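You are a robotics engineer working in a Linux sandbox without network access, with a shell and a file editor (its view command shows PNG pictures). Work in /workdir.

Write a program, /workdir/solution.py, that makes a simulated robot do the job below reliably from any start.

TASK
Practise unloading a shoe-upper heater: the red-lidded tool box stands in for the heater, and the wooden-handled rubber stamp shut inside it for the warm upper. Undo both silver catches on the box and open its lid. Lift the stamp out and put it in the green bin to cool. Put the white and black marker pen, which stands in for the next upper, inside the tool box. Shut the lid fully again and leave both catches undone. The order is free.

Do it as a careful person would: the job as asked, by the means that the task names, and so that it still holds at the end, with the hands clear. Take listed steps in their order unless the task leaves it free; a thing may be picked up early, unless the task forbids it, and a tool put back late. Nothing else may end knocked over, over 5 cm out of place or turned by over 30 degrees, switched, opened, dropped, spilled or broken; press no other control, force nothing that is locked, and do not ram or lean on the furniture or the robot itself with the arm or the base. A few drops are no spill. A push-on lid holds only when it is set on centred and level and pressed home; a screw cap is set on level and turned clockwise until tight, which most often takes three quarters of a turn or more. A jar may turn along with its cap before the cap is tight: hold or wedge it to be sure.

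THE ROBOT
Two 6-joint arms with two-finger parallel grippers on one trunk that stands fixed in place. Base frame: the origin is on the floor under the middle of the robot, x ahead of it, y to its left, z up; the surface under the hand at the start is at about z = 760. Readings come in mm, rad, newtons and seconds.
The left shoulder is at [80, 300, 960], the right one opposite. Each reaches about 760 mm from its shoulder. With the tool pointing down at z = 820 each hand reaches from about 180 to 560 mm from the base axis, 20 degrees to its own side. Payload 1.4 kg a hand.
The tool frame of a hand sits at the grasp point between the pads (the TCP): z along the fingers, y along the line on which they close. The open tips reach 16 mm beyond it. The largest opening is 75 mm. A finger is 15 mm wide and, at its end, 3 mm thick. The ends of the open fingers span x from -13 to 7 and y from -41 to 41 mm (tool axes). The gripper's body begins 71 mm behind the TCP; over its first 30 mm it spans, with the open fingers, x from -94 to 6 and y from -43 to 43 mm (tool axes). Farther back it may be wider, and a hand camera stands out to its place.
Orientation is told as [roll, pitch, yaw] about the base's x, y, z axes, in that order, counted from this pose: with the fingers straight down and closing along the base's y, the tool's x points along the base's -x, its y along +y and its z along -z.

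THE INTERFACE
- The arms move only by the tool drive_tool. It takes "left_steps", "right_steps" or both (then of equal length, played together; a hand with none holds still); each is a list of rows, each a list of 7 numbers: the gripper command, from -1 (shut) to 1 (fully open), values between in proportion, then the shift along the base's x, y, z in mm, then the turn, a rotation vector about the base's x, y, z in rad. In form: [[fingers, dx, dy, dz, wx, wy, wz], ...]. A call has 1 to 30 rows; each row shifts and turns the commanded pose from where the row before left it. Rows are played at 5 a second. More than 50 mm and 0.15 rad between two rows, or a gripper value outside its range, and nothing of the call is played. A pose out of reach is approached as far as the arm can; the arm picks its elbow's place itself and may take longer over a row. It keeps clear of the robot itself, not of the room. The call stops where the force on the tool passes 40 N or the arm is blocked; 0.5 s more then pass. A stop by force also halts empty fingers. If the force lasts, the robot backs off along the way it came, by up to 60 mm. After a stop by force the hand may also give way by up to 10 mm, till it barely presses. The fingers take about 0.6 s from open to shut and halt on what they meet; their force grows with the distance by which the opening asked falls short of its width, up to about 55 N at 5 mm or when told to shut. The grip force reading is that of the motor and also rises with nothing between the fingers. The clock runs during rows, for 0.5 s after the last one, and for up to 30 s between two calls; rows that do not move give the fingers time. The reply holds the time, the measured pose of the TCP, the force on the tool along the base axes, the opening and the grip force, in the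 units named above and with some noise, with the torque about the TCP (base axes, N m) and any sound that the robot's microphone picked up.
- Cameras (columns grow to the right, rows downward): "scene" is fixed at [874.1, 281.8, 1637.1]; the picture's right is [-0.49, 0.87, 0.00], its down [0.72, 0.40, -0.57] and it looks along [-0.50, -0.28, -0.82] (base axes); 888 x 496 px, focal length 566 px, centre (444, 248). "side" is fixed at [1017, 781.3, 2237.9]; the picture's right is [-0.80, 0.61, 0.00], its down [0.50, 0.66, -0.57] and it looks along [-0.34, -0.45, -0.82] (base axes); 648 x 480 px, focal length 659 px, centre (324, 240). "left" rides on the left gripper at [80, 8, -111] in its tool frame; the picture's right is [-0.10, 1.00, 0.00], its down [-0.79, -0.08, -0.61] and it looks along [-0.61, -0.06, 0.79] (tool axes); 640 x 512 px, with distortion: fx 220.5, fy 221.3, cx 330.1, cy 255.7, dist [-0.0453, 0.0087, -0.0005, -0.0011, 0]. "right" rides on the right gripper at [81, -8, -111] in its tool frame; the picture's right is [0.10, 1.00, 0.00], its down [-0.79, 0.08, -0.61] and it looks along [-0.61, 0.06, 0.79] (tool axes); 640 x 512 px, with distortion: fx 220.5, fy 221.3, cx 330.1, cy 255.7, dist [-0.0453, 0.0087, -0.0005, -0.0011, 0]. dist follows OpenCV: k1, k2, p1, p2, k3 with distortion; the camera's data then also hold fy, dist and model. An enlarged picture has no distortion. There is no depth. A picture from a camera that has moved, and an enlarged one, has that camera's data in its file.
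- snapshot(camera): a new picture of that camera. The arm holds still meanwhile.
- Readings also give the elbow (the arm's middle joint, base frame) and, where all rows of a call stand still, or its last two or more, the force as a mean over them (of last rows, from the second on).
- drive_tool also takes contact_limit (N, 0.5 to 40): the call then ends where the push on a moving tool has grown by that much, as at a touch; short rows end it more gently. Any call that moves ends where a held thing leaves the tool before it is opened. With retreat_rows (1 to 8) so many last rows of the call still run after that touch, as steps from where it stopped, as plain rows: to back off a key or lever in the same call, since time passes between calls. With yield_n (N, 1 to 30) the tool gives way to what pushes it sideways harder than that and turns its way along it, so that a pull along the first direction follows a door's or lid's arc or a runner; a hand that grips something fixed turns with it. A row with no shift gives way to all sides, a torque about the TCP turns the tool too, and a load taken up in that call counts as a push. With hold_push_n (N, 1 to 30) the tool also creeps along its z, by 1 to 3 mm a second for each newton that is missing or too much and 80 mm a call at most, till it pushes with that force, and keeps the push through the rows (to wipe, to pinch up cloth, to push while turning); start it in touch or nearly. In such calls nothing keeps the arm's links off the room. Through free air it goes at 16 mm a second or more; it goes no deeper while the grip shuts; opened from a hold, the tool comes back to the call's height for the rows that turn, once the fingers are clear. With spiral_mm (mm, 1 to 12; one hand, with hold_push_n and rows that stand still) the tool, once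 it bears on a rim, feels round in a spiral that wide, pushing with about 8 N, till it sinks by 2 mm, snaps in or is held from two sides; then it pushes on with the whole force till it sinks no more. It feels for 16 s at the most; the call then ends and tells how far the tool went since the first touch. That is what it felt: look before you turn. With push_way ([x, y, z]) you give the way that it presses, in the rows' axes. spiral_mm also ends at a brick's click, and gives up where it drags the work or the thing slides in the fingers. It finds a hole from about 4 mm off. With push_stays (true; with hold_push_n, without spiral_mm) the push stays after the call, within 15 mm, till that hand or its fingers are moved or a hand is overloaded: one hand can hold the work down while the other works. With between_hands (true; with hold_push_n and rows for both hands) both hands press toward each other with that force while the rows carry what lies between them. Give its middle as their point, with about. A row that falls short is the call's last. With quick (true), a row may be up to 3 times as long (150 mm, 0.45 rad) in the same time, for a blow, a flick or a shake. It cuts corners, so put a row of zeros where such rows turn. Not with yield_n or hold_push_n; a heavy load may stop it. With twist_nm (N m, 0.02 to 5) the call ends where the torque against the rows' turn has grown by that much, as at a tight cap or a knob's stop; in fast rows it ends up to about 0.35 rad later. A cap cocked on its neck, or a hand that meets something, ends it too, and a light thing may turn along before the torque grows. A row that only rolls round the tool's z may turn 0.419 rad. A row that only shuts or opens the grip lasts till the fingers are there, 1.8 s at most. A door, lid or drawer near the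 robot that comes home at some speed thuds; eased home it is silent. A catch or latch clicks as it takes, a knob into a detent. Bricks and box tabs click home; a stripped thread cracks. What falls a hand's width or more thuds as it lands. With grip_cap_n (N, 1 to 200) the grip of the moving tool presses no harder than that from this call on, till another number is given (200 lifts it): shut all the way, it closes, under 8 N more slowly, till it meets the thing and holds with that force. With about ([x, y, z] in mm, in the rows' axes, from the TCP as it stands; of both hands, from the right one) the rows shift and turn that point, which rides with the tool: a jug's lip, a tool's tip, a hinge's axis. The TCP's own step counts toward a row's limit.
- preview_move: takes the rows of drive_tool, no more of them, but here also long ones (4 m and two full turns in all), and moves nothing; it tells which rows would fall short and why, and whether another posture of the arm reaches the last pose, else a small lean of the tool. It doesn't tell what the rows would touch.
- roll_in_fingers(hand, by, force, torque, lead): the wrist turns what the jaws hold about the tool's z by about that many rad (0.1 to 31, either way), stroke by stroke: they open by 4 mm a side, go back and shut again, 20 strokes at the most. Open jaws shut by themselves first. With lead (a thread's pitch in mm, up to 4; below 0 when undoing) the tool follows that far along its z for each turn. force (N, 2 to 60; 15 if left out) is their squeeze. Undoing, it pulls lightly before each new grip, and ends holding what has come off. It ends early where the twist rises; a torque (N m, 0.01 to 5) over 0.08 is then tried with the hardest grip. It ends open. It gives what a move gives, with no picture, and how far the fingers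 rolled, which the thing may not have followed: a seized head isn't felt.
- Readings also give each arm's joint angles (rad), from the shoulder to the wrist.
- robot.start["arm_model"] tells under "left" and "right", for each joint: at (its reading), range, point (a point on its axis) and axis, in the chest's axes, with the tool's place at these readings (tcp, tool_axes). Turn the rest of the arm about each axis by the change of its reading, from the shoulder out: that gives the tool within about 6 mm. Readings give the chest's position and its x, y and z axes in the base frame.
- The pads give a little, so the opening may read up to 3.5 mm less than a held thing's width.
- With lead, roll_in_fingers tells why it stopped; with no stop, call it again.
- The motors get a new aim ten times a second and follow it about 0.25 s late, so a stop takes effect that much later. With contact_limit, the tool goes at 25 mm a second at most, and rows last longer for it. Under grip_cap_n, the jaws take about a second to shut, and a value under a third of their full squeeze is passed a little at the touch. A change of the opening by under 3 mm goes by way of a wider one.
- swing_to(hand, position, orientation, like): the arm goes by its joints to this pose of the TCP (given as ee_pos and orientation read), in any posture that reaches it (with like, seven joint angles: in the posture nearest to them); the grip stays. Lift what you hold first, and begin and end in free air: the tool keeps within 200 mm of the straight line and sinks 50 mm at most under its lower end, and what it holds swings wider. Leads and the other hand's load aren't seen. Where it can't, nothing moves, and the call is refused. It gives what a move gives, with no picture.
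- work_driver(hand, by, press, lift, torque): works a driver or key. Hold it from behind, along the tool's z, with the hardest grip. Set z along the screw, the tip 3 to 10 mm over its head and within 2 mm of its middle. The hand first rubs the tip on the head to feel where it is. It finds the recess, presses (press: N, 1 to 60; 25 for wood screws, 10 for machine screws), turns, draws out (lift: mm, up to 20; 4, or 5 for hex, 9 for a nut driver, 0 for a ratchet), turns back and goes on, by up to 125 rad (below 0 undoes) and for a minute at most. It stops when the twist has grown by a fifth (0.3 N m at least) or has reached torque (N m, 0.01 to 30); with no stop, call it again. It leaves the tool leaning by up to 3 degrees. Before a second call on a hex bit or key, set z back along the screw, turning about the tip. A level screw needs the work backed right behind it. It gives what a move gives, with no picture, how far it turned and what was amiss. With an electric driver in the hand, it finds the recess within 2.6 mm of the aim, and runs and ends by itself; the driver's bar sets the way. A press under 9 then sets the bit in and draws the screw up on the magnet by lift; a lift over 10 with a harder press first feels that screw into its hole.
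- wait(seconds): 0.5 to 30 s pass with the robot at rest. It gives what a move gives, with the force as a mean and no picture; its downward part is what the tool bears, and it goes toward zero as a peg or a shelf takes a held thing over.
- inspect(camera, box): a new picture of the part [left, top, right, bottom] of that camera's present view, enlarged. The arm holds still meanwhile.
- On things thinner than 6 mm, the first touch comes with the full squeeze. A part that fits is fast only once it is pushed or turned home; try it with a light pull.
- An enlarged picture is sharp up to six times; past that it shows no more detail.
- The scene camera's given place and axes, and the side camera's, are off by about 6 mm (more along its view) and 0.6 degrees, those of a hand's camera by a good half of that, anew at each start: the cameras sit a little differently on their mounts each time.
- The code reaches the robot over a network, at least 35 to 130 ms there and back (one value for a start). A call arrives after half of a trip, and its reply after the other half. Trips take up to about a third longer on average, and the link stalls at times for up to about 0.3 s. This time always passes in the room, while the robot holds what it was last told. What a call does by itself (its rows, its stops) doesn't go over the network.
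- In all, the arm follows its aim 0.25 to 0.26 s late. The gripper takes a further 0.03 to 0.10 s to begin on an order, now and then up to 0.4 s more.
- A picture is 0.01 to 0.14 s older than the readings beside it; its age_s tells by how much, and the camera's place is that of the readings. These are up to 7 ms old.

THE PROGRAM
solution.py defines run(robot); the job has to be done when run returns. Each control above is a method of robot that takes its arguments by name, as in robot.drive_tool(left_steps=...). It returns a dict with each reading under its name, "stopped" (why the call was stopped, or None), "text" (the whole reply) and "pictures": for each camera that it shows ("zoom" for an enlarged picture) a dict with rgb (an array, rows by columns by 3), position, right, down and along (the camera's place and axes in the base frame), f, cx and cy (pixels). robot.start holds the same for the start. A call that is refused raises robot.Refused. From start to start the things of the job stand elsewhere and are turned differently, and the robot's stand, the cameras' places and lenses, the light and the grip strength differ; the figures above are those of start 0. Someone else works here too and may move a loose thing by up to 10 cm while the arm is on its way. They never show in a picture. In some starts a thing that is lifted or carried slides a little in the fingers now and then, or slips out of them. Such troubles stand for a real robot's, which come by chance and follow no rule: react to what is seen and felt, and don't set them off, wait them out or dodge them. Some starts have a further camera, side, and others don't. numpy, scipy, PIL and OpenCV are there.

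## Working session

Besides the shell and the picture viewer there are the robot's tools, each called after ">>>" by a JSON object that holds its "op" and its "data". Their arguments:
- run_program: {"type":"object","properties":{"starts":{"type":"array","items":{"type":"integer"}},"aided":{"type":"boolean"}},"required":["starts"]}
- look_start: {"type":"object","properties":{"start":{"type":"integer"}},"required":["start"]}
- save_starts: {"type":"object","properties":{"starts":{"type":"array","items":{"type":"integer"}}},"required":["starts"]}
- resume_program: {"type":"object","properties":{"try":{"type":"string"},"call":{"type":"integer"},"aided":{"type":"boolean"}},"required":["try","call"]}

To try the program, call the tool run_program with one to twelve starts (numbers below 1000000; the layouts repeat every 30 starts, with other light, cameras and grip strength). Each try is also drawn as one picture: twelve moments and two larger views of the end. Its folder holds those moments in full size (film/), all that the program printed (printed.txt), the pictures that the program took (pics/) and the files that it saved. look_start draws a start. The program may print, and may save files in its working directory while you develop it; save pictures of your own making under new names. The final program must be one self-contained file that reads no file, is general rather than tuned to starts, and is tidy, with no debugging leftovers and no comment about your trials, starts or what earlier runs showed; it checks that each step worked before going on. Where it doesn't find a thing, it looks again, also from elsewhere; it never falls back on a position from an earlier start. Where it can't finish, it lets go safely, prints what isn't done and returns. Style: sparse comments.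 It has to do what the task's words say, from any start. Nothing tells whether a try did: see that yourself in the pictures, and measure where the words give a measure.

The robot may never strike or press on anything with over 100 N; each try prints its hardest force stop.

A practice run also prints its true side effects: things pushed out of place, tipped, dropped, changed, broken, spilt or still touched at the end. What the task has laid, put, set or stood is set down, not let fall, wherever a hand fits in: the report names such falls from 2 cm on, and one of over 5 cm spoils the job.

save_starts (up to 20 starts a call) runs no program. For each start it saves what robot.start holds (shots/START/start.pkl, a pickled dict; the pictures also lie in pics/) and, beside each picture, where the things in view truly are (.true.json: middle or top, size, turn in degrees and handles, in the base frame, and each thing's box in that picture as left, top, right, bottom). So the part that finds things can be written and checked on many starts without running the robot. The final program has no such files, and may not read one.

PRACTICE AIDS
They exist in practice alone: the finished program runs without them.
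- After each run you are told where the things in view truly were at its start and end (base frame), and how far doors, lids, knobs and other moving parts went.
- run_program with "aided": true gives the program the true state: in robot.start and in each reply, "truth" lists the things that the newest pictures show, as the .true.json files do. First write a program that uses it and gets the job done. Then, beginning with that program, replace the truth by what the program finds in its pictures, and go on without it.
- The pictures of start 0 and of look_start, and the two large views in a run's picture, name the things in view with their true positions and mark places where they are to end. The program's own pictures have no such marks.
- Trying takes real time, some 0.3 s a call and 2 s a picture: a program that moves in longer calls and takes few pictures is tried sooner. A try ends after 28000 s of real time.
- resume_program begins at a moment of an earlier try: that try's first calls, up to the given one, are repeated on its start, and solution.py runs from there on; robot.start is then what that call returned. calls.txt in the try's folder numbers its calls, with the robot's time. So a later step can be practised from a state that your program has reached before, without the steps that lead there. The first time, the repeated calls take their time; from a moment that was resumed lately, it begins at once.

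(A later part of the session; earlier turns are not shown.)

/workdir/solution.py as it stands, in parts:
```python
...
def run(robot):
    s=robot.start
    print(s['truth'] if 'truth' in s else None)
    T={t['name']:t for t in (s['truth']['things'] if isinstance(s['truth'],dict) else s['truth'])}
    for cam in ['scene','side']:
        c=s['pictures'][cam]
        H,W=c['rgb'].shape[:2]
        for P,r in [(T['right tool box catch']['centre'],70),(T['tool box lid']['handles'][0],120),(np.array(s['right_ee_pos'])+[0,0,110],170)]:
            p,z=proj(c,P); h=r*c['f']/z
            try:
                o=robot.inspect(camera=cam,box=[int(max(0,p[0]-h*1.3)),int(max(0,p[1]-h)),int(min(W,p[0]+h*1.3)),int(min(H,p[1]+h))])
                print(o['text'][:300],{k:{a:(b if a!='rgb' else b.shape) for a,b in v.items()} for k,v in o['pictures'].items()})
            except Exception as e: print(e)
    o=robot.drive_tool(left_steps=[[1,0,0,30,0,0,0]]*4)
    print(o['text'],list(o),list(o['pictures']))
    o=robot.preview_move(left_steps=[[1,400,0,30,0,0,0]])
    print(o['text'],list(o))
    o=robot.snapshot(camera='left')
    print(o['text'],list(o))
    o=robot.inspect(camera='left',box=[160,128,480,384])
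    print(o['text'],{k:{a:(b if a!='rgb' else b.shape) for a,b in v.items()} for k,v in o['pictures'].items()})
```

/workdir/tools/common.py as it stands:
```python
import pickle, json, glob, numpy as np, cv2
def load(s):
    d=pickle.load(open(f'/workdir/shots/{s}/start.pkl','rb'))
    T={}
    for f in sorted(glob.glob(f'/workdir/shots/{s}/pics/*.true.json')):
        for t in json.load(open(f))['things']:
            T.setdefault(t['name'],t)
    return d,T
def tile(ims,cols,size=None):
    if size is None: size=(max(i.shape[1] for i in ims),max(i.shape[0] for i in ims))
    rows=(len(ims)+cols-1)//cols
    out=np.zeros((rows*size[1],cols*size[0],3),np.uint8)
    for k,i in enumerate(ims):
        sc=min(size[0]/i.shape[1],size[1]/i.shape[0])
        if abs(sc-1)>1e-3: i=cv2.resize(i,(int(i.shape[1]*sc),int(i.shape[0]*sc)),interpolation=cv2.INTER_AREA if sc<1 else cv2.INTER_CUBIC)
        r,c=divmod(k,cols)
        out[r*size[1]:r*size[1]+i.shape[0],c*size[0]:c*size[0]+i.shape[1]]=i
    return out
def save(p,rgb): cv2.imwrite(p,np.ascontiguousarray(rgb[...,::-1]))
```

View /workdir/v/a.png

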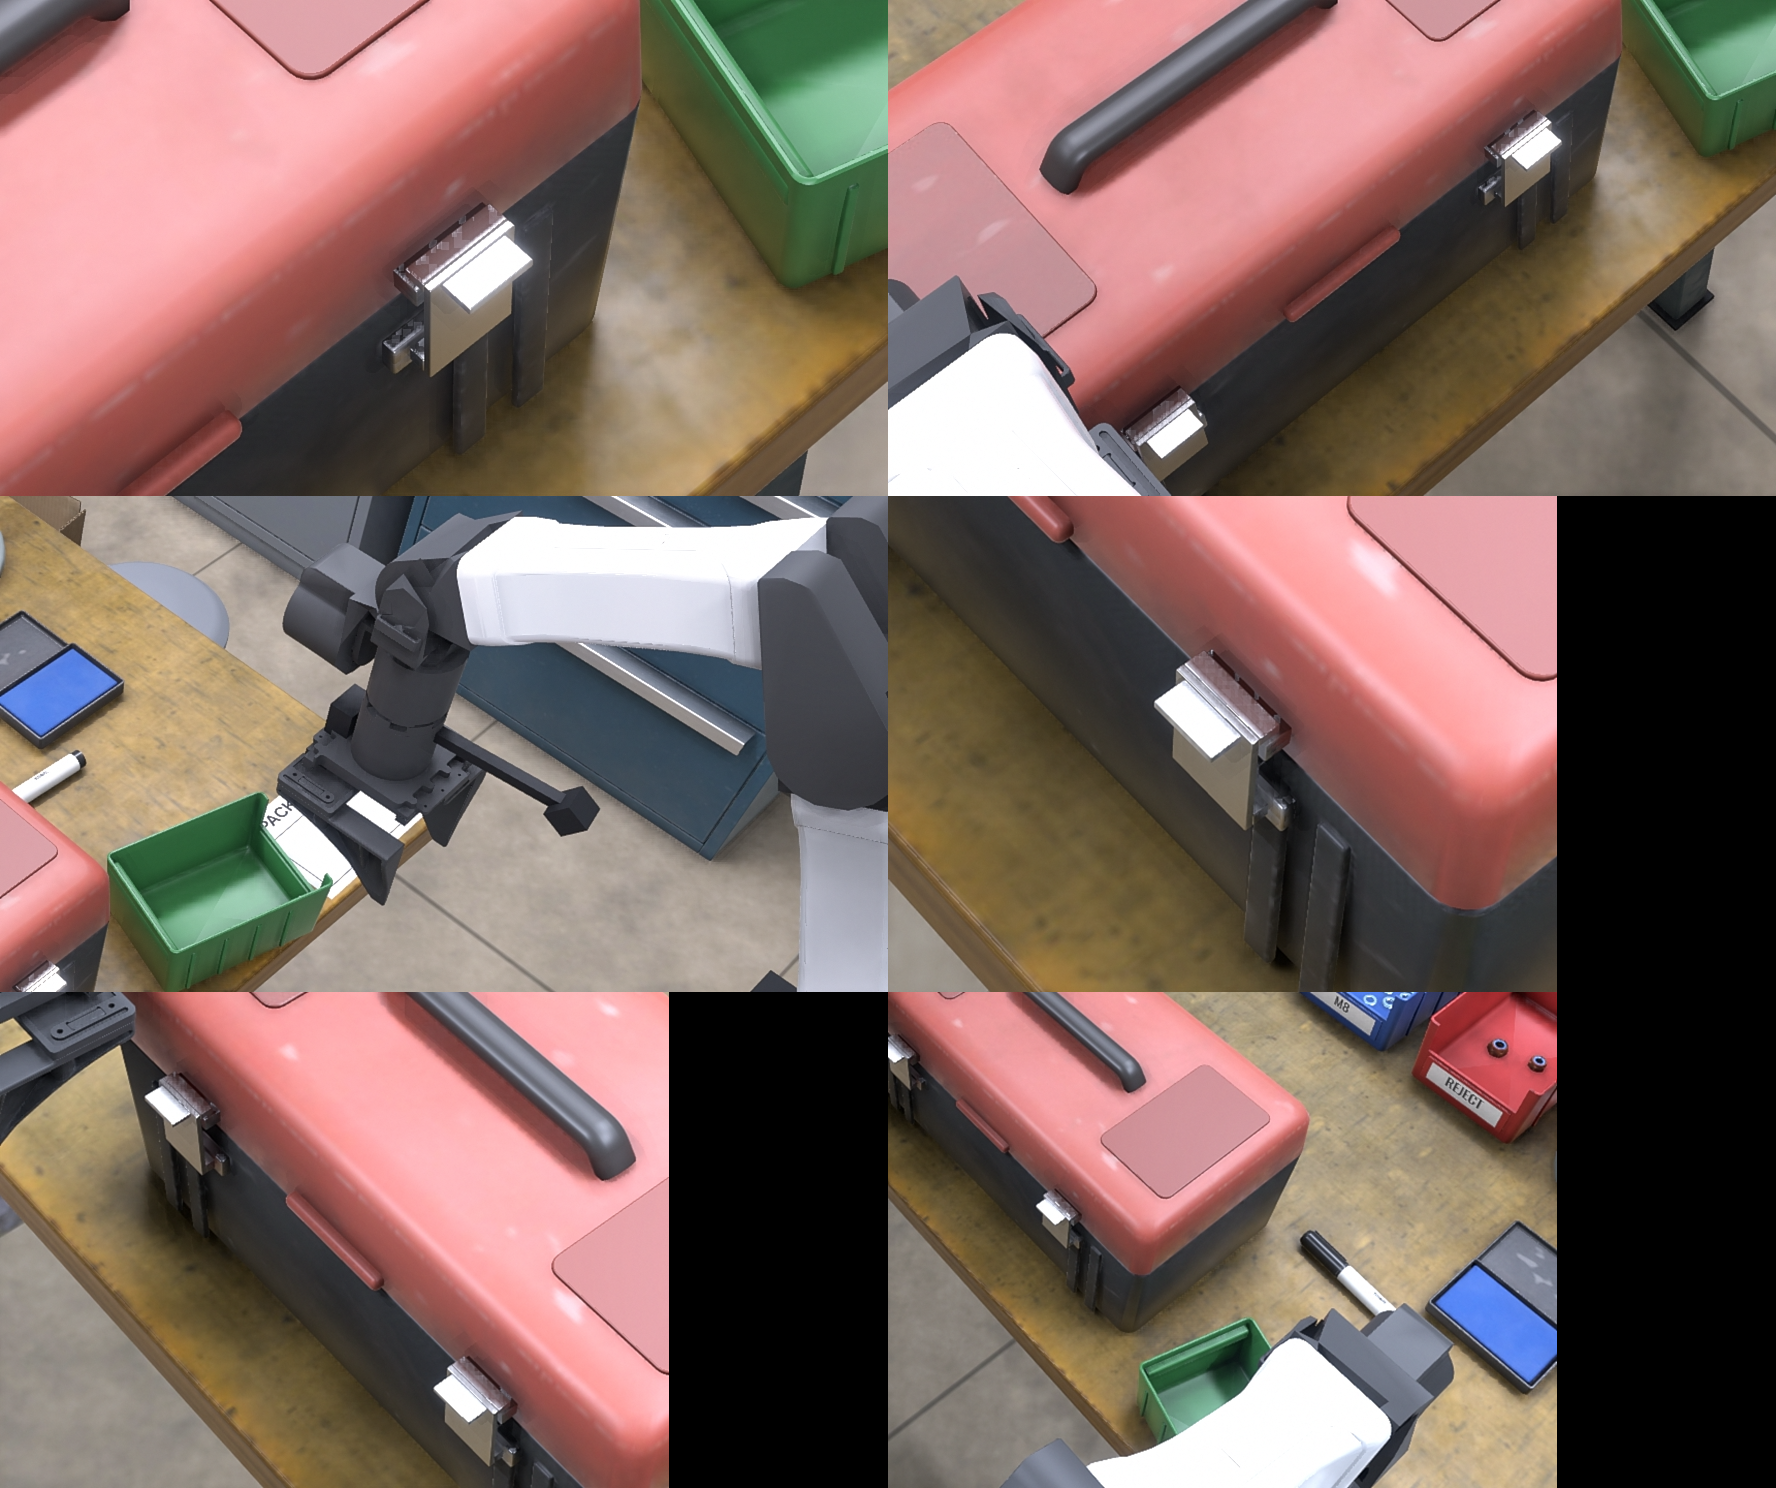

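View /workdir/runs/003_start4/film.png

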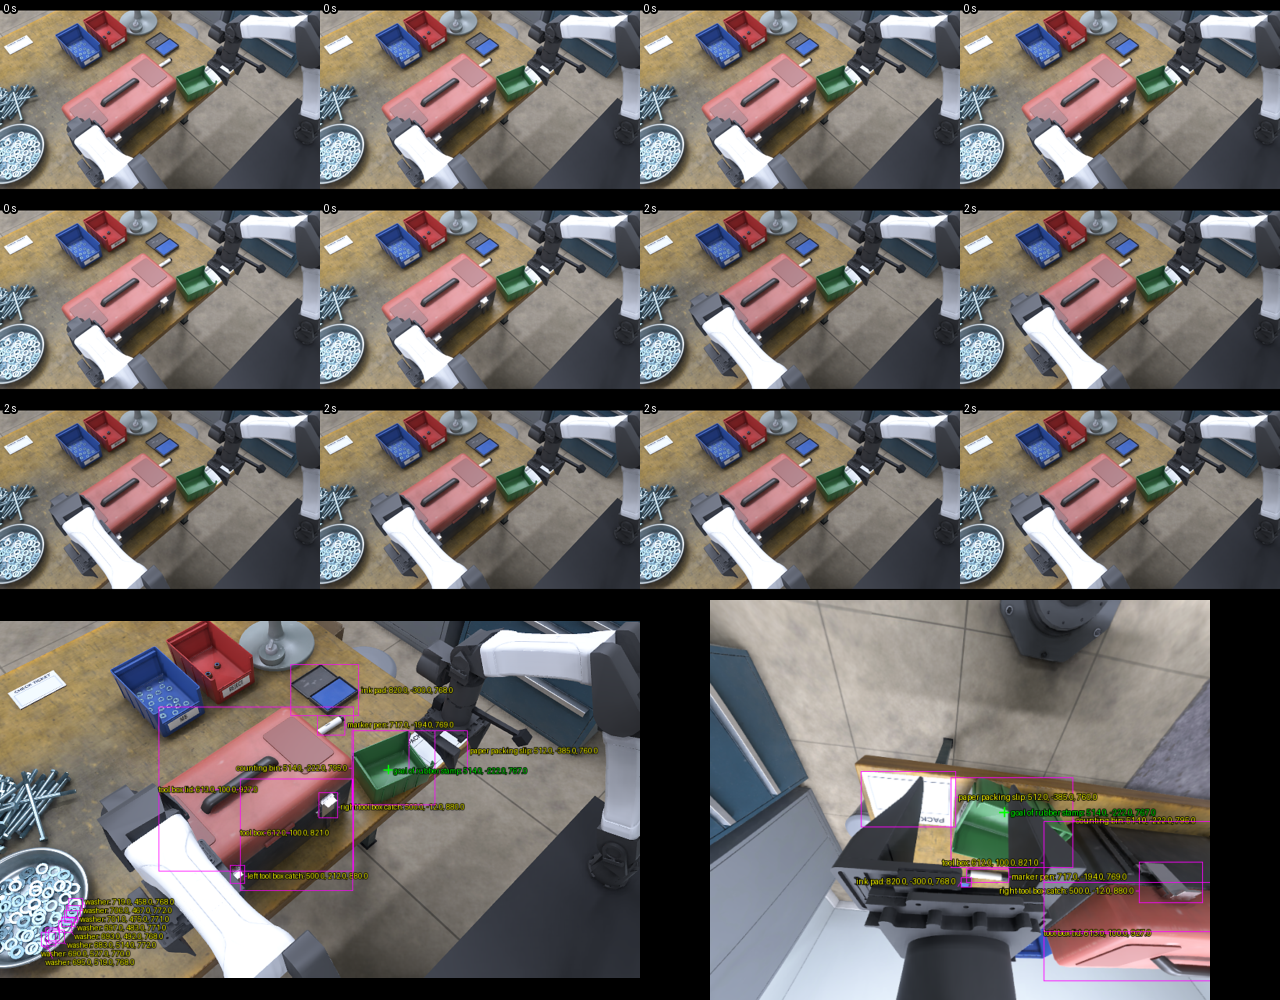

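```bash
cd /workdir; mkdir -p src; cat > src/kin.py <<'E'
import numpy as np
from scipy.spatial.transform import Rotation

SIDE = {"left": 1.0, "right": -1.0}
UPPER_ARM, FOREARM, FOREARM_BEND, WRIST_LINK = 264.0, 252.2, 0.2402, 74.0
WRIST_IN_TOOL = np.array([-44.0, 0.0, -166.3])
JOINT_LOW = np.array([-2.583, -1.536, 0.035, -1.536, 0.035, -2.059])
JOINT_HIGH = np.array([3.019, 2.059, 3.054, 1.536, 3.107, 2.059])
UP = np.array([0.0, 0.0, 1.0])


def unit(v):
    v = np.asarray(v, float)
    return v / np.maximum(np.linalg.norm(v, axis=-1, keepdims=True), 1e-9)


def turn(rotvec):
    return Rotation.from_rotvec(rotvec).as_matrix()


def turn_of(R):
    return Rotation.from_matrix(R).as_rotvec()


def pose(R=np.eye(3), p=np.zeros(3)):
    R, p = np.asarray(R, float), np.asarray(p, float)
    T = np.zeros(np.broadcast_shapes(R.shape[:-2], p.shape[:-1]) + (4, 4))
    T[..., :3, :3], T[..., :3, 3], T[..., 3, 3] = R, p, 1
    return T


def inverse(T):
    R = np.swapaxes(T[..., :3, :3], -1, -2)
    return pose(R, -(R @ T[..., :3, 3:])[..., 0])


def apply(T, points):
    return np.asarray(points, float) @ T[:3, :3].T + T[:3, 3]


def shifted(T, by):
    return pose(T[..., :3, :3], T[..., :3, 3] + by)


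def axes(z, y):
    """Tool axes with the fingers along z, closing as nearly as possible along y."""
    z = unit(z)
    x = unit(np.cross(y, z))
    return np.stack(np.broadcast_arrays(x, np.cross(z, x), z), -1)


def arm_root(hand):
    return np.array([60.0, 300.0 * SIDE[hand], 960.0])


def arm_frames(hand, q):
    """Poses of the upper arm, forearm, wrist link and tool, each with z along the link."""
    q = np.asarray(q, float)
    s = SIDE[hand]
    az = -s * q[..., 0]
    zero = np.zeros_like(az)
    out = np.stack([np.cos(az), np.sin(az), zero], -1)
    across = np.stack([-np.sin(az), np.cos(az), zero], -1)

    def link(angle):
        sin, cos = np.sin(angle)[..., None], np.cos(angle)[..., None]
        return np.stack([cos * out - sin * UP, across, sin * out + cos * UP], -1)

    upper = link(q[..., 1])
    fore = link(q[..., 1] + q[..., 2] - FOREARM_BEND)
    wrist = link(q[..., 1] + q[..., 2] + q[..., 3])
    shoulder = arm_root(hand) + 20 * out
    elbow = shoulder + UPPER_ARM * upper[..., 2]
    centre = elbow + FOREARM * fore[..., 2] + WRIST_LINK * wrist[..., 2]
    yaw, roll = (s * (q[..., 4] - np.pi / 2))[..., None], (-s * q[..., 5])[..., None]
    z = np.cos(yaw) * wrist[..., 2] + np.sin(yaw) * across
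    y0 = np.cos(yaw) * across - np.sin(yaw) * wrist[..., 2]
    x = np.cos(roll) * wrist[..., 0] + np.sin(roll) * y0
    tool = np.stack([x, np.cross(z, x), z], -1)
    return (pose(upper, shoulder), pose(fore, elbow), pose(wrist, centre),
            pose(tool, centre - tool @ WRIST_IN_TOOL))


def tool_pose(hand, q):
    return arm_frames(hand, q)[3]


def joints_for(hand, T):
    """Elbow-up joint angles for tool poses, and how far (rad) they keep from any limit."""
    s = SIDE[hand]
    R = T[..., :3, :3]
    centre = T[..., :3, 3] + R @ WRIST_IN_TOOL - arm_root(hand)
    az = np.arctan2(centre[..., 1], centre[..., 0])
    zero = np.zeros_like(az)
    out = np.stack([np.cos(az), np.sin(az), zero], -1)
    across = np.stack([-np.sin(az), np.cos(az), zero], -1)
    z = R[..., 2]
    pitch = np.arctan2((z * out).sum(-1), z[..., 2])
    pitch = np.where(pitch < -1.0, pitch + 2 * np.pi, pitch)
    yaw = np.arcsin(np.clip((z * across).sum(-1), -1, 1))
    x0 = np.cos(pitch)[..., None] * out - np.sin(pitch)[..., None] * UP
    roll = np.arctan2((R[..., 0] * np.cross(z, x0)).sum(-1), (R[..., 0] * x0).sum(-1))
    radius = np.hypot(centre[..., 0], centre[..., 1])
    r = radius - 20 - WRIST_LINK * np.sin(pitch)
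    h = centre[..., 2] - WRIST_LINK * np.cos(pitch)
    cos = (r * r + h * h - UPPER_ARM ** 2 - FOREARM ** 2) / (2 * UPPER_ARM * FOREARM)
    bend = np.arccos(np.clip(cos, -1, 1))
    lift = np.arctan2(r, h) - np.arctan2(FOREARM * np.sin(bend), UPPER_ARM + FOREARM * np.cos(bend))
    elbow = bend + FOREARM_BEND
    q = np.stack([-s * az, lift, elbow, pitch - lift - elbow, np.pi / 2 + s * yaw, -s * roll], -1)
    slack = np.minimum(q - JOINT_LOW, JOINT_HIGH - q).min(-1)
    slack = np.minimum(slack, np.where(cos > 1, -0.25 - (cos - 1), bend - 0.25))
    return q, np.minimum(slack, (radius - 60) / 200)
E
cd tools; python3 -c "
import sys; sys.path.insert(0,'../src')
from common import *
from kin import *
np.set_printoptions(precision=3,suppress=True,linewidth=150)
for s in [0,1,5,24,27]:
    d,T=load(s)
    for h in SIDE:
        q=np.delete(d[h+'_joint angles'],2)
        F=tool_pose(h,q)
        R=Rotation.from_euler('xyz',d[h+'_orientation']).as_matrix()@np.diag([-1,1,-1])
        print(F[:3,3]-d[h+'_ee_pos'],turn_of(R@F[:3,:3].T),joints_for(h,F)[0]-q)
        c=d['pictures'][h]
        C=inverse(pose(R,d[h+'_ee_pos']))@pose(np.stack([c['right'],c['down'],c['along']],1),c['position'])
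        print('   ',C[:3,3],turn_of(C[:3,:3]),c['f'],c.get('fy'),c['cx'],c['cy'],c.get('dist'),c['rgb'].shape)
q=np.random.uniform(JOINT_LOW,JOINT_HIGH,(1000,6))
for h in SIDE:
    q2,sl=joints_for(h,tool_pose(h,q)); ok=sl>0
    print(ok.mean(),np.abs(tool_pose(h,q2[ok])-tool_pose(h,q[ok])).max())
"

```

```text
[-0.145 -0.119  0.387] [-0. -0. -0.] [ 0.  0. -0.  0.  0.  0.]
    [  79.601    7.957 -111.283] [-0.497 -0.545  1.601] 220.5 221.3 330.1 255.7 [-0.045  0.009 -0.001 -0.001  0.   ] (512, 640, 3)
[ 0.334 -0.048  0.488] [0.    0.003 0.   ] [ 0.  0. -0.  0.  0.  0.]
    [  79.971   -8.811 -109.924] [-0.534 -0.483  1.414] 220.5 221.3 330.1 255.7 [-0.045  0.009 -0.001 -0.001  0.   ] (512, 640, 3)
[0.223 0.084 0.34 ] [ 0.001  0.001 -0.001] [-0. -0.  0. -0.  0. -0.]
    [  79.326    7.836 -111.074] [-0.494 -0.547  1.601] 220.5 221.3 330.1 255.7 [-0.045  0.009 -0.001 -0.001  0.   ] (512, 640, 3)
[-0.078  0.178 -0.129] [ 0.     0.001 -0.001] [ 0. -0. -0. -0.  0.  0.]
    [  80.581   -9.036 -109.629] [-0.533 -0.483  1.416] 220.5 221.3 330.1 255.7 [-0.045  0.009 -0.001 -0.001  0.   ] (512, 640, 3)
[-0.252  0.267 -0.052] [-0. -0.  0.] [ 0. -0.  0. -0.  0.  0.]
    [  81.203    7.847 -110.915] [-0.498 -0.548  1.604] 220.5 221.3 330.1 255.7 [-0.045  0.009 -0.001 -0.001  0.   ] (512, 640, 3)
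[-0.153 -0.027  0.251] [-0.001 -0.    -0.   ] [ 0.  0. -0.  0.  0.  0.]
    [  80.977   -7.296 -110.185] [-0.535 -0.483  1.417] 220.5 221.3 330.1 255.7 [-0.045  0.009 -0.001 -0.001  0.   ] (512, 640, 3)
[-0.437  0.109  0.428] [-0.    -0.001 -0.   ] [ 0.  0.  0. -0.  0.  0.]
    [  81.405    8.015 -111.366] [-0.497 -0.548  1.6  ] 220.5 221.3 330.1 255.7 [-0.045  0.009 -0.001 -0.001  0.   ] (512, 640, 3)
[-0.038  0.298 -0.02 ] [ 0.     0.001 -0.002] [-0. -0.  0. -0.  0. -0.]
    [  80.5     -6.931 -109.851] [-0.535 -0.485  1.414] 220.5 221.3 330.1 255.7 [-0.045  0.009 -0.001 -0.001  0.   ] (512, 640, 3)
[-0.266 -0.574  0.183] [-0.     0.001  0.002] [-0.  0.  0. -0.  0. -0.]
    [  80.9      6.624 -110.849] [-0.497 -0.548  1.602] 220.5 221.3 330.1 255.7 [-0.045  0.009 -0.001 -0.001  0.   ] (512, 640, 3)
[-0.049  0.274 -0.023] [ 0.    -0.    -0.002] [ 0. -0.  0. -0.  0.  0.]
    [  81.53    -7.87  -109.904] [-0.534 -0.483  1.415] 220.5 221.3 330.1 255.7 [-0.045  0.009 -0.001 -0.001  0.   ] (512, 640, 3)
0.674 4.547473508864641e-13
0.674 4.547473508864641e-13
```

```bash
cd /workdir; cat > src/dev.py <<'E'
np.set_printoptions(precision=1,suppress=True,linewidth=170)
def rd(r,h):
    return pose(Rotation.from_euler('xyz',r[h+'_orientation']).as_matrix()@np.diag([-1.,1,-1]),r[h+'_ee_pos'])
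def dproj(c,P):
    d=np.array(P,float)-c['position']
    z=d@c['along']
    return np.array([c['cx']+c['f']*(d@c['right'])/z,c['cy']+c['f']*(d@c['down'])/z]),z
class Dev:
    def __init__(s,robot):
        s.robot=robot; s.r=robot.start; s.cmd={h:rd(s.r,h) for h in SIDE}; s.g={h:1 for h in SIDE}
        s.T={}
        s.cams={}
        for c in ['scene','side']:
            o=robot.snapshot(camera=c); s.cams[c]=o['pictures'][c]; s.upd(o)
        if 'tool box' in s.T:
            a=np.radians(s.T['tool box']['yaw']); R=turn([0,0,a])
            p=np.array(s.T['tool box lid']['pivot'])-102.5*R[:,1]; p[2]=760
            s.B=pose(R,p)
    def upd(s,o):
        for t in o.get('truth',[]): s.T[t['name']]=t
    def state(s):
        s.upd(s.robot.snapshot(camera='side'))
        print('   state',[s.T[n]['now'] for n in ['left tool box catch','right tool box catch','tool box lid']],s.T['tool box']['centre'],s.T['tool box']['yaw'])
    def path(s,h,Ts,g=None,quiet=False,**kw):
        if g is not None: s.g[h]=g
        rows=[];c=s.cmd[h]
        for T in Ts:
            rows.append([s.g[h],*(T[:3,3]-c[:3,3]),*turn_of(T[:3,:3]@c[:3,:3].T)]); c=T
        for i in range(0,len(rows),30):
            s.r=s.robot.drive_tool(**{h+'_steps':[[float(x) for x in r] for r in rows[i:i+30]]},**kw); s.upd(s.r)
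            if s.r['stopped']: break
        M=rd(s.r,h); Bi=inverse(s.B)
        if not quiet: print(h[0],s.r['time_s'],'at',apply(Bi,M[:3,3]),'lag',Bi[:3,:3]@(M[:3,3]-c[:3,3]),np.degrees(turn_of(M[:3,:3]@c[:3,:3].T)),'F',Bi[:3,:3]@s.r[h+'_wrist_force'],'op',s.r[h+'_opening'],s.r['stopped'] or '',[ (k,s.r[k]) for k in s.r if 'sound' in k or 'heard' in k] or '')
        s.cmd[h]=M if s.r['stopped'] else c
    def joint(s,h,T,g=None,**kw):
        q0,_=joints_for(h,s.cmd[h]); q1,sl=joints_for(h,T)
        if sl<0: print('unreach',sl,q1)
        Ts=tool_pose(h,np.linspace(q0,q1,50))
        L=np.linalg.norm(np.diff(Ts[:,:3,3],axis=0),axis=1).max()*49
        A=np.linalg.norm(turn_of(Ts[1:,:3,:3]@np.swapaxes(Ts[:-1,:3,:3],1,2)),axis=1).max()*49
        n=int(max(L/35,A/0.13))+1
        s.path(h,tool_pose(h,np.linspace(q0,q1,n+1)[1:]),g,**kw)
    def line(s,h,T,step=20,g=None,**kw):
        c=s.cmd[h]; w=turn_of(T[:3,:3]@c[:3,:3].T); d=T[:3,3]-c[:3,3]
        n=int(max(np.linalg.norm(d)/step,np.linalg.norm(w)/0.13))+1
        s.path(h,[pose(turn(w*k/n)@c[:3,:3],c[:3,3]+d*k/n) for k in range(1,n+1)],g,**kw)
    def grip(s,h,g,n=4,**kw): s.path(h,[s.cmd[h]]*n,g,**kw)
    def zoom(s,cam,P,r):
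        c=s.cams[cam]; H,W=c['rgb'].shape[:2]
        p,z=dproj(c,P); h=r*c['f']/z; w=h*W/H
        o=s.robot.inspect(camera=cam,box=[int(max(0,p[0]-w)),int(max(0,p[1]-h)),int(min(W,p[0]+w)),int(min(H,p[1]+h))]); s.upd(o)
    def snap(s,c): s.upd(s.robot.snapshot(camera=c))
E
cat > mk.sh <<'E'
#!/bin/bash
cd /workdir; cat src/kin.py src/dev.py - > solution.py
E
chmod +x mk.sh; ./mk.sh <<'E'
import os,pickle
def run(robot):
    print(os.getcwd(),os.path.exists('/workdir/src/kin.py'))
    d=Dev(robot); h='left'
    d.line(h,shifted(d.cmd[h],[0,0,100]),30)
    P=np.array([480,200,1200.]); ray=unit(P-[60,0,0]-d.cams['scene']['position'])
    z=unit(np.array([1,-0.2,0])-ray*(ray@[1,-0.2,0]))
    log=[]
    for y in [np.cross(z,ray),ray]:
        T=pose(axes(z,y),P)
        print(joints_for(h,T))
        d.joint(h,T)
        for g in (1,-1):
            d.grip(h,g)
            d.zoom('scene',P-z*100,130); d.snap('left'); log.append(rd(d.r,h))
    pickle.dump(log,open('log.pkl','wb'))
E
```

```text
(no output)
```

>>> {"op": "run_program", "data": {"starts": [0], "aided": true}}

```text
start 0: the program ran to its end; ended at 14 s after 17 calls; force stops 0; side effects: none; picture: runs/004_start0/film.png
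truly, at the start (base frame, mm): left tool box catch middle [574.0, 220.0, 880.0], turned to 0.1 degrees (shut 0.0, open 80.0); right tool box catch middle [416.0, 62.0, 880.0], turned to 0.1 degrees (shut 0.0, open 80.0); tool box lid middle [575.0, 62.0, 927.0], turned to -0.0 degrees (shut 0.0, open 105.0); rubber stamp middle [541.0, 25.0, 803.0], turned -135.0 degrees; counting bin middle [359.0, -173.0, 795.0], turned -143.0 degrees; marker pen middle [551.0, -180.0, 769.0], turned -131.0 degrees; tool box middle [575.0, 62.0, 821.0], turned -135.0 degrees; ink pad middle [438.0, -368.0, 768.0], turned -135.0 degrees; battery fan speed dial middle [582.0, -469.0, 807.0], turned to 0.0 degrees (shut 0.0, open 120.0); paper packing slip middle [161.0, -210.0, 760.0], its own corners [[173.0, -120.0, 761.0], [72.0, -228.0, 760.0], [148.0, -300.0, 760.0], [249.0, -192.0, 761.0]], 100% lying open; battery fan middle [576.0, -539.0, 959.0], turned 175.0 degrees; battery fan vanes middle [579.0, -497.0, 1025.0], turned to 0.0 degrees (shut 0.0, open 180.0); reject bin middle [732.0, -414.0, 805.0], turned -135.0 degrees; rusty small nut middle [728.0, -438.0, 769.0], turned -90.0 degrees; small washer middle [778.0, -273.0, 765.0], turned -106.0 degrees; small washer middle [788.0, -302.0, 765.0], turned -113.0 degrees
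truly, at the end (base frame, mm): left tool box catch middle [574.0, 220.0, 880.0], turned to 0.1 degrees (shut 0.0, open 80.0); right tool box catch middle [416.0, 62.0, 880.0], turned to 0.1 degrees (shut 0.0, open 80.0); tool box lid middle [575.0, 62.0, 927.0], turned to -0.0 degrees (shut 0.0, open 105.0); rubber stamp middle [541.0, 25.0, 803.0], turned -135.0 degrees; counting bin middle [359.0, -173.0, 795.0], turned -143.0 degrees; marker pen middle [551.0, -180.0, 769.0], turned -131.0 degrees; tool box middle [575.0, 62.0, 821.0], turned -135.0 degrees; ink pad middle [438.0, -368.0, 768.0], turned -135.0 degrees; battery fan speed dial middle [582.0, -469.0, 807.0], turned to 0.0 degrees (shut 0.0, open 120.0); paper packing slip middle [161.0, -210.0, 760.0], its own corners [[173.0, -120.0, 761.0], [72.0, -228.0, 760.0], [148.0, -300.0, 760.0], [249.0, -192.0, 761.0]], 100% lying open; battery fan middle [576.0, -539.0, 959.0], turned 175.0 degrees; battery fan vanes middle [579.0, -497.0, 1025.0], turned to 0.0 degrees (shut 0.0, open 180.0); reject bin middle [732.0, -414.0, 805.0], turned -135.0 degrees; rusty small nut middle [728.0, -438.0, 769.0], turned -90.0 degrees; small washer middle [778.0, -273.0, 765.0], turned -106.0 degrees; small washer middle [788.0, -302.0, 765.0], turned -113.0 degrees
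truly, parts that move: left tool box catch turns from 0 (shut) to 80 (open) degrees: 0.1 at the start, 0.1 to 0.1 on the way, 0.1 at the end; right tool box catch turns from 0 (shut) to 80 (open) degrees: 0.1 at the start, 0.1 to 0.1 on the way, 0.1 at the end; tool box lid turns from 0 (shut) to 105 (open) degrees: -0 at the start, -0 to -0 on the way, -0 at the end; battery fan speed dial turns from 0 (shut) to 120 (open) degrees: 0 at the start, 0 to 0 on the way, 0 at the end; battery fan vanes turns from 0 (shut) to 180 (open) degrees: 0 at the start, 0 to 0 on the way, 0 at the end
/workdir/runs/004_start0 True
l 1.5 at [ -46.9 -300.9  221.5] lag [-0.1 -0.6 -3.6] [-0.   0.5  0.1] F [ 0.7 -1.3 -2.8] op 74.9  
(array([0.1, 0.3, 0.7, 1.2, 1.2, 0.2]), np.float64(0.24766359997963217))
l 3.9 at [ -35.4 -169.7  434.3] lag [-4.3  0.8 -5.7] [0.6 1.1 0.3] F [ 1.1 -2.3 -5.4] op 74.9  
l 5.2 at [ -35.4 -169.7  434.6] lag [-4.3  0.8 -5.4] [0.6 1.  0.3] F [ 0.1 -0.7 -1.7] op 74.9  
l 7.1 at [ -34.7 -168.8  435.5] lag [-3.6  1.6 -4.5] [0.4 0.7 0.1] F [-2.6  3.   3.6] op 0.0  
(array([-0. ,  0.1,  1.3,  1. ,  1.2,  1.7]), np.float64(0.35790025830240757))
l 10.4 at [ -31.3 -169.6  437.2] lag [-0.1  0.8 -2.8] [ 0.6  0.4 -0.3] F [-2.5  3.   5.3] op 0.0  
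l 12.3 at [ -31.5 -169.7  437.2] lag [-0.4  0.7 -2.8] [ 0.5  0.4 -0.3] F [ 0.2  0.6 -0.2] op 74.9  
l 14.2 at [ -31.5 -169.7  437.3] lag [-0.4  0.7 -2.7] [ 0.3  0.4 -0.3] F [ 0.9  1.1 -0.6] op 0.0
```

```bash
cd /workdir/tools; cat >> common.py <<'E'
import sys; sys.path.insert(0,'/workdir/src')
from kin import *
np.set_printoptions(precision=2,suppress=True,linewidth=170)
def pic(f):
    f=f.replace('.png','')
    c={k:(np.array(v) if isinstance(v,list) else v) for k,v in json.load(open(f+'.json')).items()}
    c['rgb']=np.ascontiguousarray(cv2.imread(f+'.png')[...,::-1]); return c
def prj(c,P):
    d=np.atleast_2d(np.array(P,float))-c['position']; z=d@c['along']
    x,y=d@c['right']/z,d@c['down']/z
    if 'dist' in c:
        k=c['dist']; r=x*x+y*y; g=1+k[0]*r+k[1]*r*r
        x,y=x*g+2*k[2]*x*y+k[3]*(r+2*x*x),y*g+k[2]*(r+2*y*y)+2*k[3]*x*y
    return np.stack([c['cx']+c['f']*x,c['cy']+c.get('fy',c['f'])*y],1)
def poly(im,c,P,col,closed=False):
    cv2.polylines(im,[np.round((prj(c,P)-0.5)*16).astype(np.int32)],closed,col,1,cv2.LINE_AA,4)
def txt(im,c,P,s,col=(255,255,0)):
    cv2.putText(im,s,tuple(int(v) for v in prj(c,P)[0]),0,0.4,col,1)
E
python3 -c "
from common import *
fs=sorted(glob.glob('../runs/004_start0/pics/*zoom*.png')); log=pickle.load(open('../runs/004_start0/log.pkl','rb'))
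ims=[]
for k,(f,T) in enumerate(zip(fs,log)):
    c=pic(f); im=(255*(c['rgb']/255.)**0.6).astype(np.uint8)
    mk=(lambda a,z:[-44,a,z]) if k<2 else (lambda a,z:[a,0,z])
    for a in range(-160,101,20):
        if k<2 and a<-100: continue
        poly(im,c,apply(T,[mk(a,20),mk(a,-240)]),(0,255,0) if a else (255,0,0)); txt(im,c,apply(T,[mk(a,30)]),str(a))
    for z in range(-240,21,20):
        poly(im,c,apply(T,[mk(-100 if k<2 else -160,z),mk(100,z)]),(0,255,0) if z else (255,0,0)); txt(im,c,apply(T,[mk(100,z)]),str(z))
    ims.append(im)
fs=sorted(glob.glob('../runs/004_start0/pics/*left*.png'))
ims+=[pic(f)['rgb'] for f in fs[1:3]]
save('../v/a.png',tile(ims,2,(888,496)))
"
```

```text
(no output)
```

View /workdir/v/a.png

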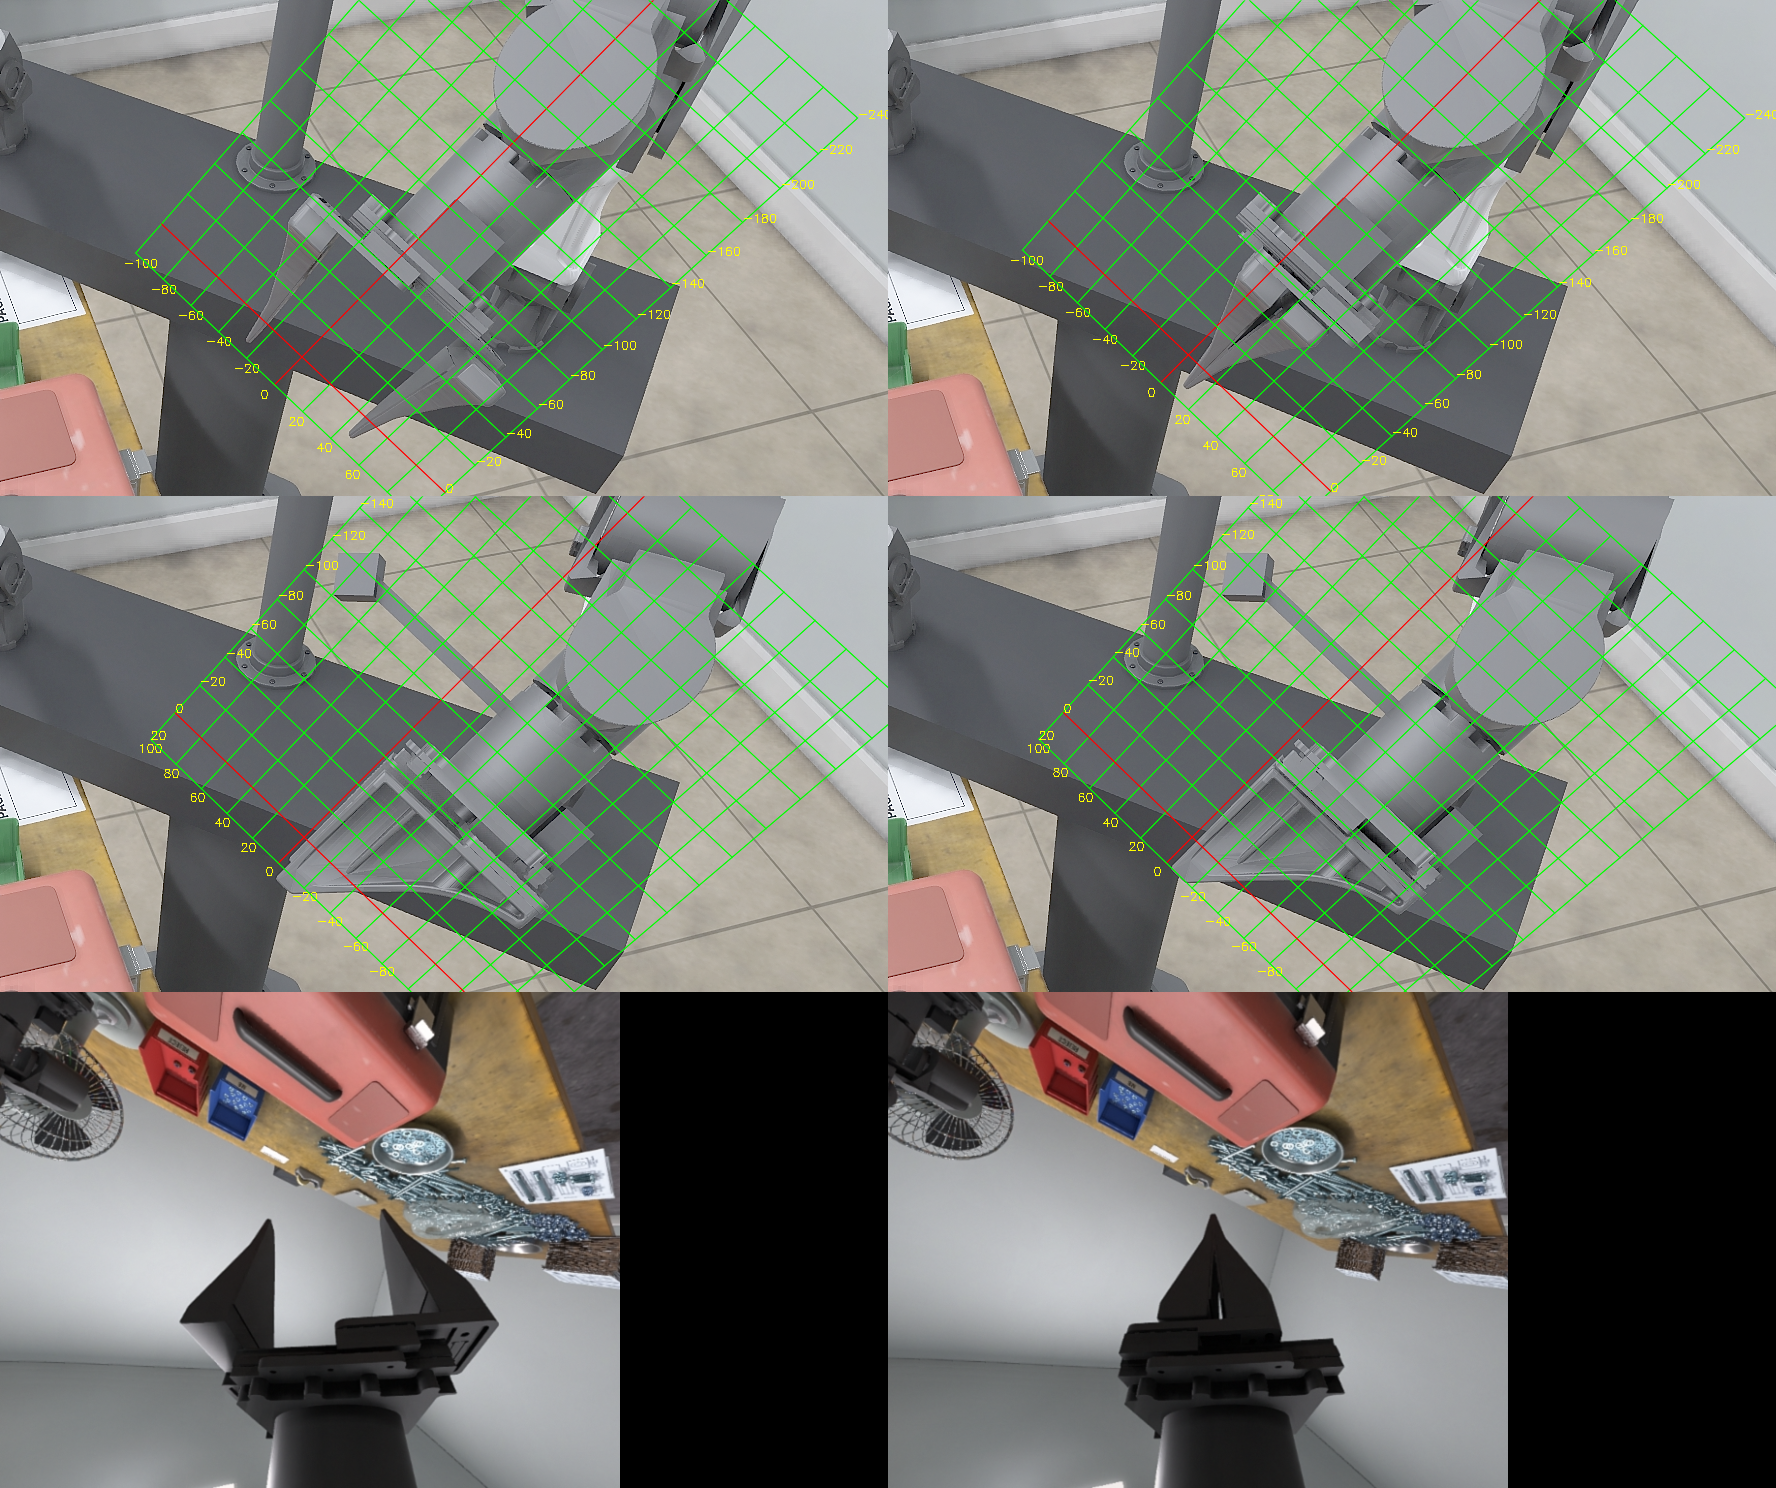

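```bash
cd /workdir; ./mk.sh <<'E'
TIP=np.array([0,0,15.])
def run(robot):
    d=Dev(robot); h='left'; B=d.B
    def tp(p,tilt,az=0):
        t=np.radians(tilt); R=turn([0,0,np.radians(az)])@axes([0,np.sin(t),-np.cos(t)],[-1,0,0])
        return B@pose(R,np.array(p)-R@TIP)
    d.line(h,shifted(d.cmd[h],[0,0,80]),30,g=-1)
    for u in (-112,112):
        d.joint(h,tp([u,-170,200],50)); d.snap(h)
        d.line(h,tp([u,-122,165],50)); d.snap(h); d.zoom('side',apply(B,[u,-122,130]),60)
        for y,z in [(-122,150),(-122,143),(-123,137),(-126,131),(-132,126),(-138,120),(-144,112),(-147,104)]:
            d.line(h,tp([u,y,z],50),4); d.state()
            if z in (137,120,104): d.zoom('side',apply(B,[u,-122,130]),60)
        d.line(h,tp([u,-190,160],50)); d.state(); d.snap(h)
    d.joint(h,tp([0,-170,130],80)); d.snap(h)
    print(d.r['text'])
E
```

```text
(no output)
```

>>> {"op": "run_program", "data": {"starts": [0], "aided": true}}

```text
start 0: the program ran to its end; ended at 32 s after 59 calls; force stops 0; side effects: none; picture: runs/005_start0/film.png
truly, at the start (base frame, mm): left tool box catch middle [574.0, 220.0, 880.0], turned to 0.1 degrees (shut 0.0, open 80.0); right tool box catch middle [416.0, 62.0, 880.0], turned to 0.1 degrees (shut 0.0, open 80.0); tool box lid middle [575.0, 62.0, 927.0], turned to -0.0 degrees (shut 0.0, open 105.0); rubber stamp middle [541.0, 25.0, 803.0], turned -135.0 degrees; counting bin middle [359.0, -173.0, 795.0], turned -143.0 degrees; marker pen middle [551.0, -180.0, 769.0], turned -131.0 degrees; tool box middle [575.0, 62.0, 821.0], turned -135.0 degrees; ink pad middle [438.0, -368.0, 768.0], turned -135.0 degrees; battery fan speed dial middle [582.0, -469.0, 807.0], turned to 0.0 degrees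 (shut 0.0, open 120.0); paper packing slip middle [161.0, -210.0, 760.0], its own corners [[173.0, -120.0, 761.0], [72.0, -228.0, 760.0], [148.0, -300.0, 760.0], [249.0, -192.0, 761.0]], 100% lying open; battery fan middle [576.0, -539.0, 959.0], turned 175.0 degrees; battery fan vanes middle [579.0, -497.0, 1025.0], turned to 0.0 degrees (shut 0.0, open 180.0); reject bin middle [732.0, -414.0, 805.0], turned -135.0 degrees; rusty small nut middle [728.0, -438.0, 769.0], turned -90.0 degrees; small washer middle [778.0, -273.0, 765.0], turned -106.0 degrees; small washer middle [788.0, -302.0, 765.0], turned -113.0 degrees
truly, at the end (base frame, mm): left tool box catch middle [566.0, 229.0, 869.0], turned to 42.8 degrees (shut 0.0, open 80.0); right tool box catch middle [410.0, 68.0, 874.0], turned to 26.0 degrees (shut 0.0, open 80.0); tool box lid middle [575.0, 62.0, 927.0], turned to -0.0 degrees (shut 0.0, open 105.0); rubber stamp middle [541.0, 25.0, 803.0], turned -135.0 degrees; counting bin middle [359.0, -173.0, 795.0], turned -143.0 degrees; marker pen middle [551.0, -180.0, 769.0], turned -131.0 degrees; tool box middle [575.0, 62.0, 821.0], turned -135.0 degrees; ink pad middle [438.0, -368.0, 768.0], turned -135.0 degrees; battery fan speed dial middle [582.0, -469.0, 807.0], turned to 0.0 degrees (shut 0.0, open 120.0); paper packing slip middle [161.0, -210.0, 760.0], its own corners [[173.0, -120.0, 761.0], [72.0, -228.0, 760.0], [148.0, -300.0, 760.0], [249.0, -192.0, 761.0]], 100% lying open; battery fan middle [576.0, -539.0, 959.0], turned 175.0 degrees; battery fan vanes middle [579.0, -497.0, 1025.0], turned to 0.0 degrees (shut 0.0, open 180.0); reject bin middle [732.0, -414.0, 805.0], turned -135.0 degrees; rusty small nut middle [728.0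, -438.0, 769.0], turned -90.0 degrees; small washer middle [778.0, -273.0, 765.0], turned -106.0 degrees; small washer middle [788.0, -302.0, 765.0], turned -113.0 degrees
truly, parts that move: left tool box catch turns from 0 (shut) to 80 (open) degrees: 0.1 at the start, 0.1 to 42.8 on the way, 42.8 at the end; right tool box catch turns from 0 (shut) to 80 (open) degrees: 0.1 at the start, 0 to 26 on the way, 26 at the end; tool box lid turns from 0 (shut) to 105 (open) degrees: -0 at the start, -0 to -0 on the way, -0 at the end; battery fan speed dial turns from 0 (shut) to 120 (open) degrees: 0 at the start, 0 to 0 on the way, 0 at the end; battery fan vanes turns from 0 (shut) to 180 (open) degrees: 0 at the start, 0 to 0 on the way, 0 at the end
op 0.0  
   state [42.5, 0.1, -0.0] [575.0, 62.0, 821.0] -135.0
l 18.3 at [ 111.3 -180.3  209. ] lag [-0.7  1.1 -0.6] [ 0.6  0.6 -0.2] F [-2.1  3.7  1.7] op 0.0  
l 19.5 at [ 110.8 -137.6  172. ] lag [-1.2 -4.1 -2.6] [0.2 0.5 0. ] F [ 0.6 -3.9 -0.7] op 0.0  
l 21.0 at [ 109.5 -130.2  168.3] lag [-2.5  3.3  8.7] [-0.6 -1.   0.1] F [-0.6  2.8  3.9] op 0.0  
   state [42.5, 0.1, -0.0] [575.0, 62.0, 821.0] -135.0
l 22.0 at [ 109.5 -125.4  168.1] lag [-2.5  8.1 15.5] [-1.4 -2.4 -0.1] F [-0.6 -1.2  4.1] op 0.0  
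   state [42.5, 0.1, -0.0] [575.0, 62.0, 821.0] -135.0
l 23.0 at [ 108.2 -121.2  167.8] lag [-3.8 13.3 21.2] [-2.2 -3.8 -0.1] F [-0.2  0.5  4.1] op 0.0  
   state [42.5, 0.1, -0.0] [575.0, 62.0, 821.0] -135.0
l 24.1 at [ 107.4 -119.5  167.3] lag [-4.6 18.  26.7] [-2.8 -5.  -0.1] F [-0.8  1.3  4.9] op 0.0  
   state [42.6, 0.1, -0.0] [575.0, 62.0, 821.0] -135.0
l 25.1 at [ 106.3 -119.9  167.4] lag [-5.7 23.6 31.8] [-3.7 -6.3 -0.1] F [-0.6  2.5  6.4] op 0.0  
   state [42.6, 0.1, -0.0] [575.0, 62.0, 821.0] -135.0
l 26.4 at [ 106.4 -121.   166.9] lag [-5.6 28.5 37.3] [-4.5 -7.5 -0.2] F [-0.2  2.1  6.4] op 0.0  
   state [42.7, 0.2, -0.0] [575.0, 62.0, 821.0] -135.0
l 27.6 at [ 105.8 -122.2  166.8] lag [-6.2 33.3 45.2] [-5.4 -9.  -0.4] F [-0.3  2.5  6.5] op 0.0  
   state [42.7, 0.3, -0.0] [575.0, 62.0, 821.0] -135.0
l 28.9 at [ 105.1 -121.9  166. ] lag [-6.9 36.6 52.4] [ -6.2 -10.2  -0.6] F [ 1.4 -0.6  9.7] op 0.0  
   state [42.7, 0.3, -0.0] [575.0, 62.0, 821.0] -135.0
l 30.3 at [ 111.9 -201.2  167.4] lag [-0.1  0.3 -2.2] [0.2 0.1 0.3] F [ 1.1  2.3 -1.6] op 0.0  
   state [42.8, 26.0, -0.0] [575.0, 62.0, 821.0] -135.0
l 32.2 at [  -2.1 -183.5  135.6] lag [-2.1  1.2  3. ] [ 0.3 -0.6  0. ] F [0.1 0.1 3.4] op 0.0  
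time_s: 32.2
left_ee_pos: [450.2, 188.7, 895.6]
left_orientation: [0.061, -1.4, -0.845]
left_wrist_force: [0.0, -0.2, 3.4]
left_torque: [0.02, 0.08, 0.05]
left_opening: 0.0
left_grasp_force: 40.8
left_joint angles: [0.005, 0.3, 0.0, 2.634, -1.126, 0.806, -0.176]
left_elbow: [160.1, 299.7, 1213.0]
right_ee_pos: [397.8, -300.5, 884.4]
right_orientation: [0.009, -0.003, 0.0]
right_wrist_force: [-0.6, 0.5, -0.7]
right_torque: [-0.02, 0.0, 0.0]
right_opening: 75.0
right_grasp_force: 0.1
right_joint angles: [-0.005, 0.468, 0.0, 1.628, 1.042, 1.562, -0.005]
right_elbow: [197.1, -302.2, 1196.0]
left joints allow a turn about the tool's z of: [1.745, -2.269]
chest position: [-0.0, -0.1, 960.0]
chest axes: [[1.0, 0.0, 0.0], [0.0, 1.0, 0.0], [0.0, 0.0, 1.0]]
```

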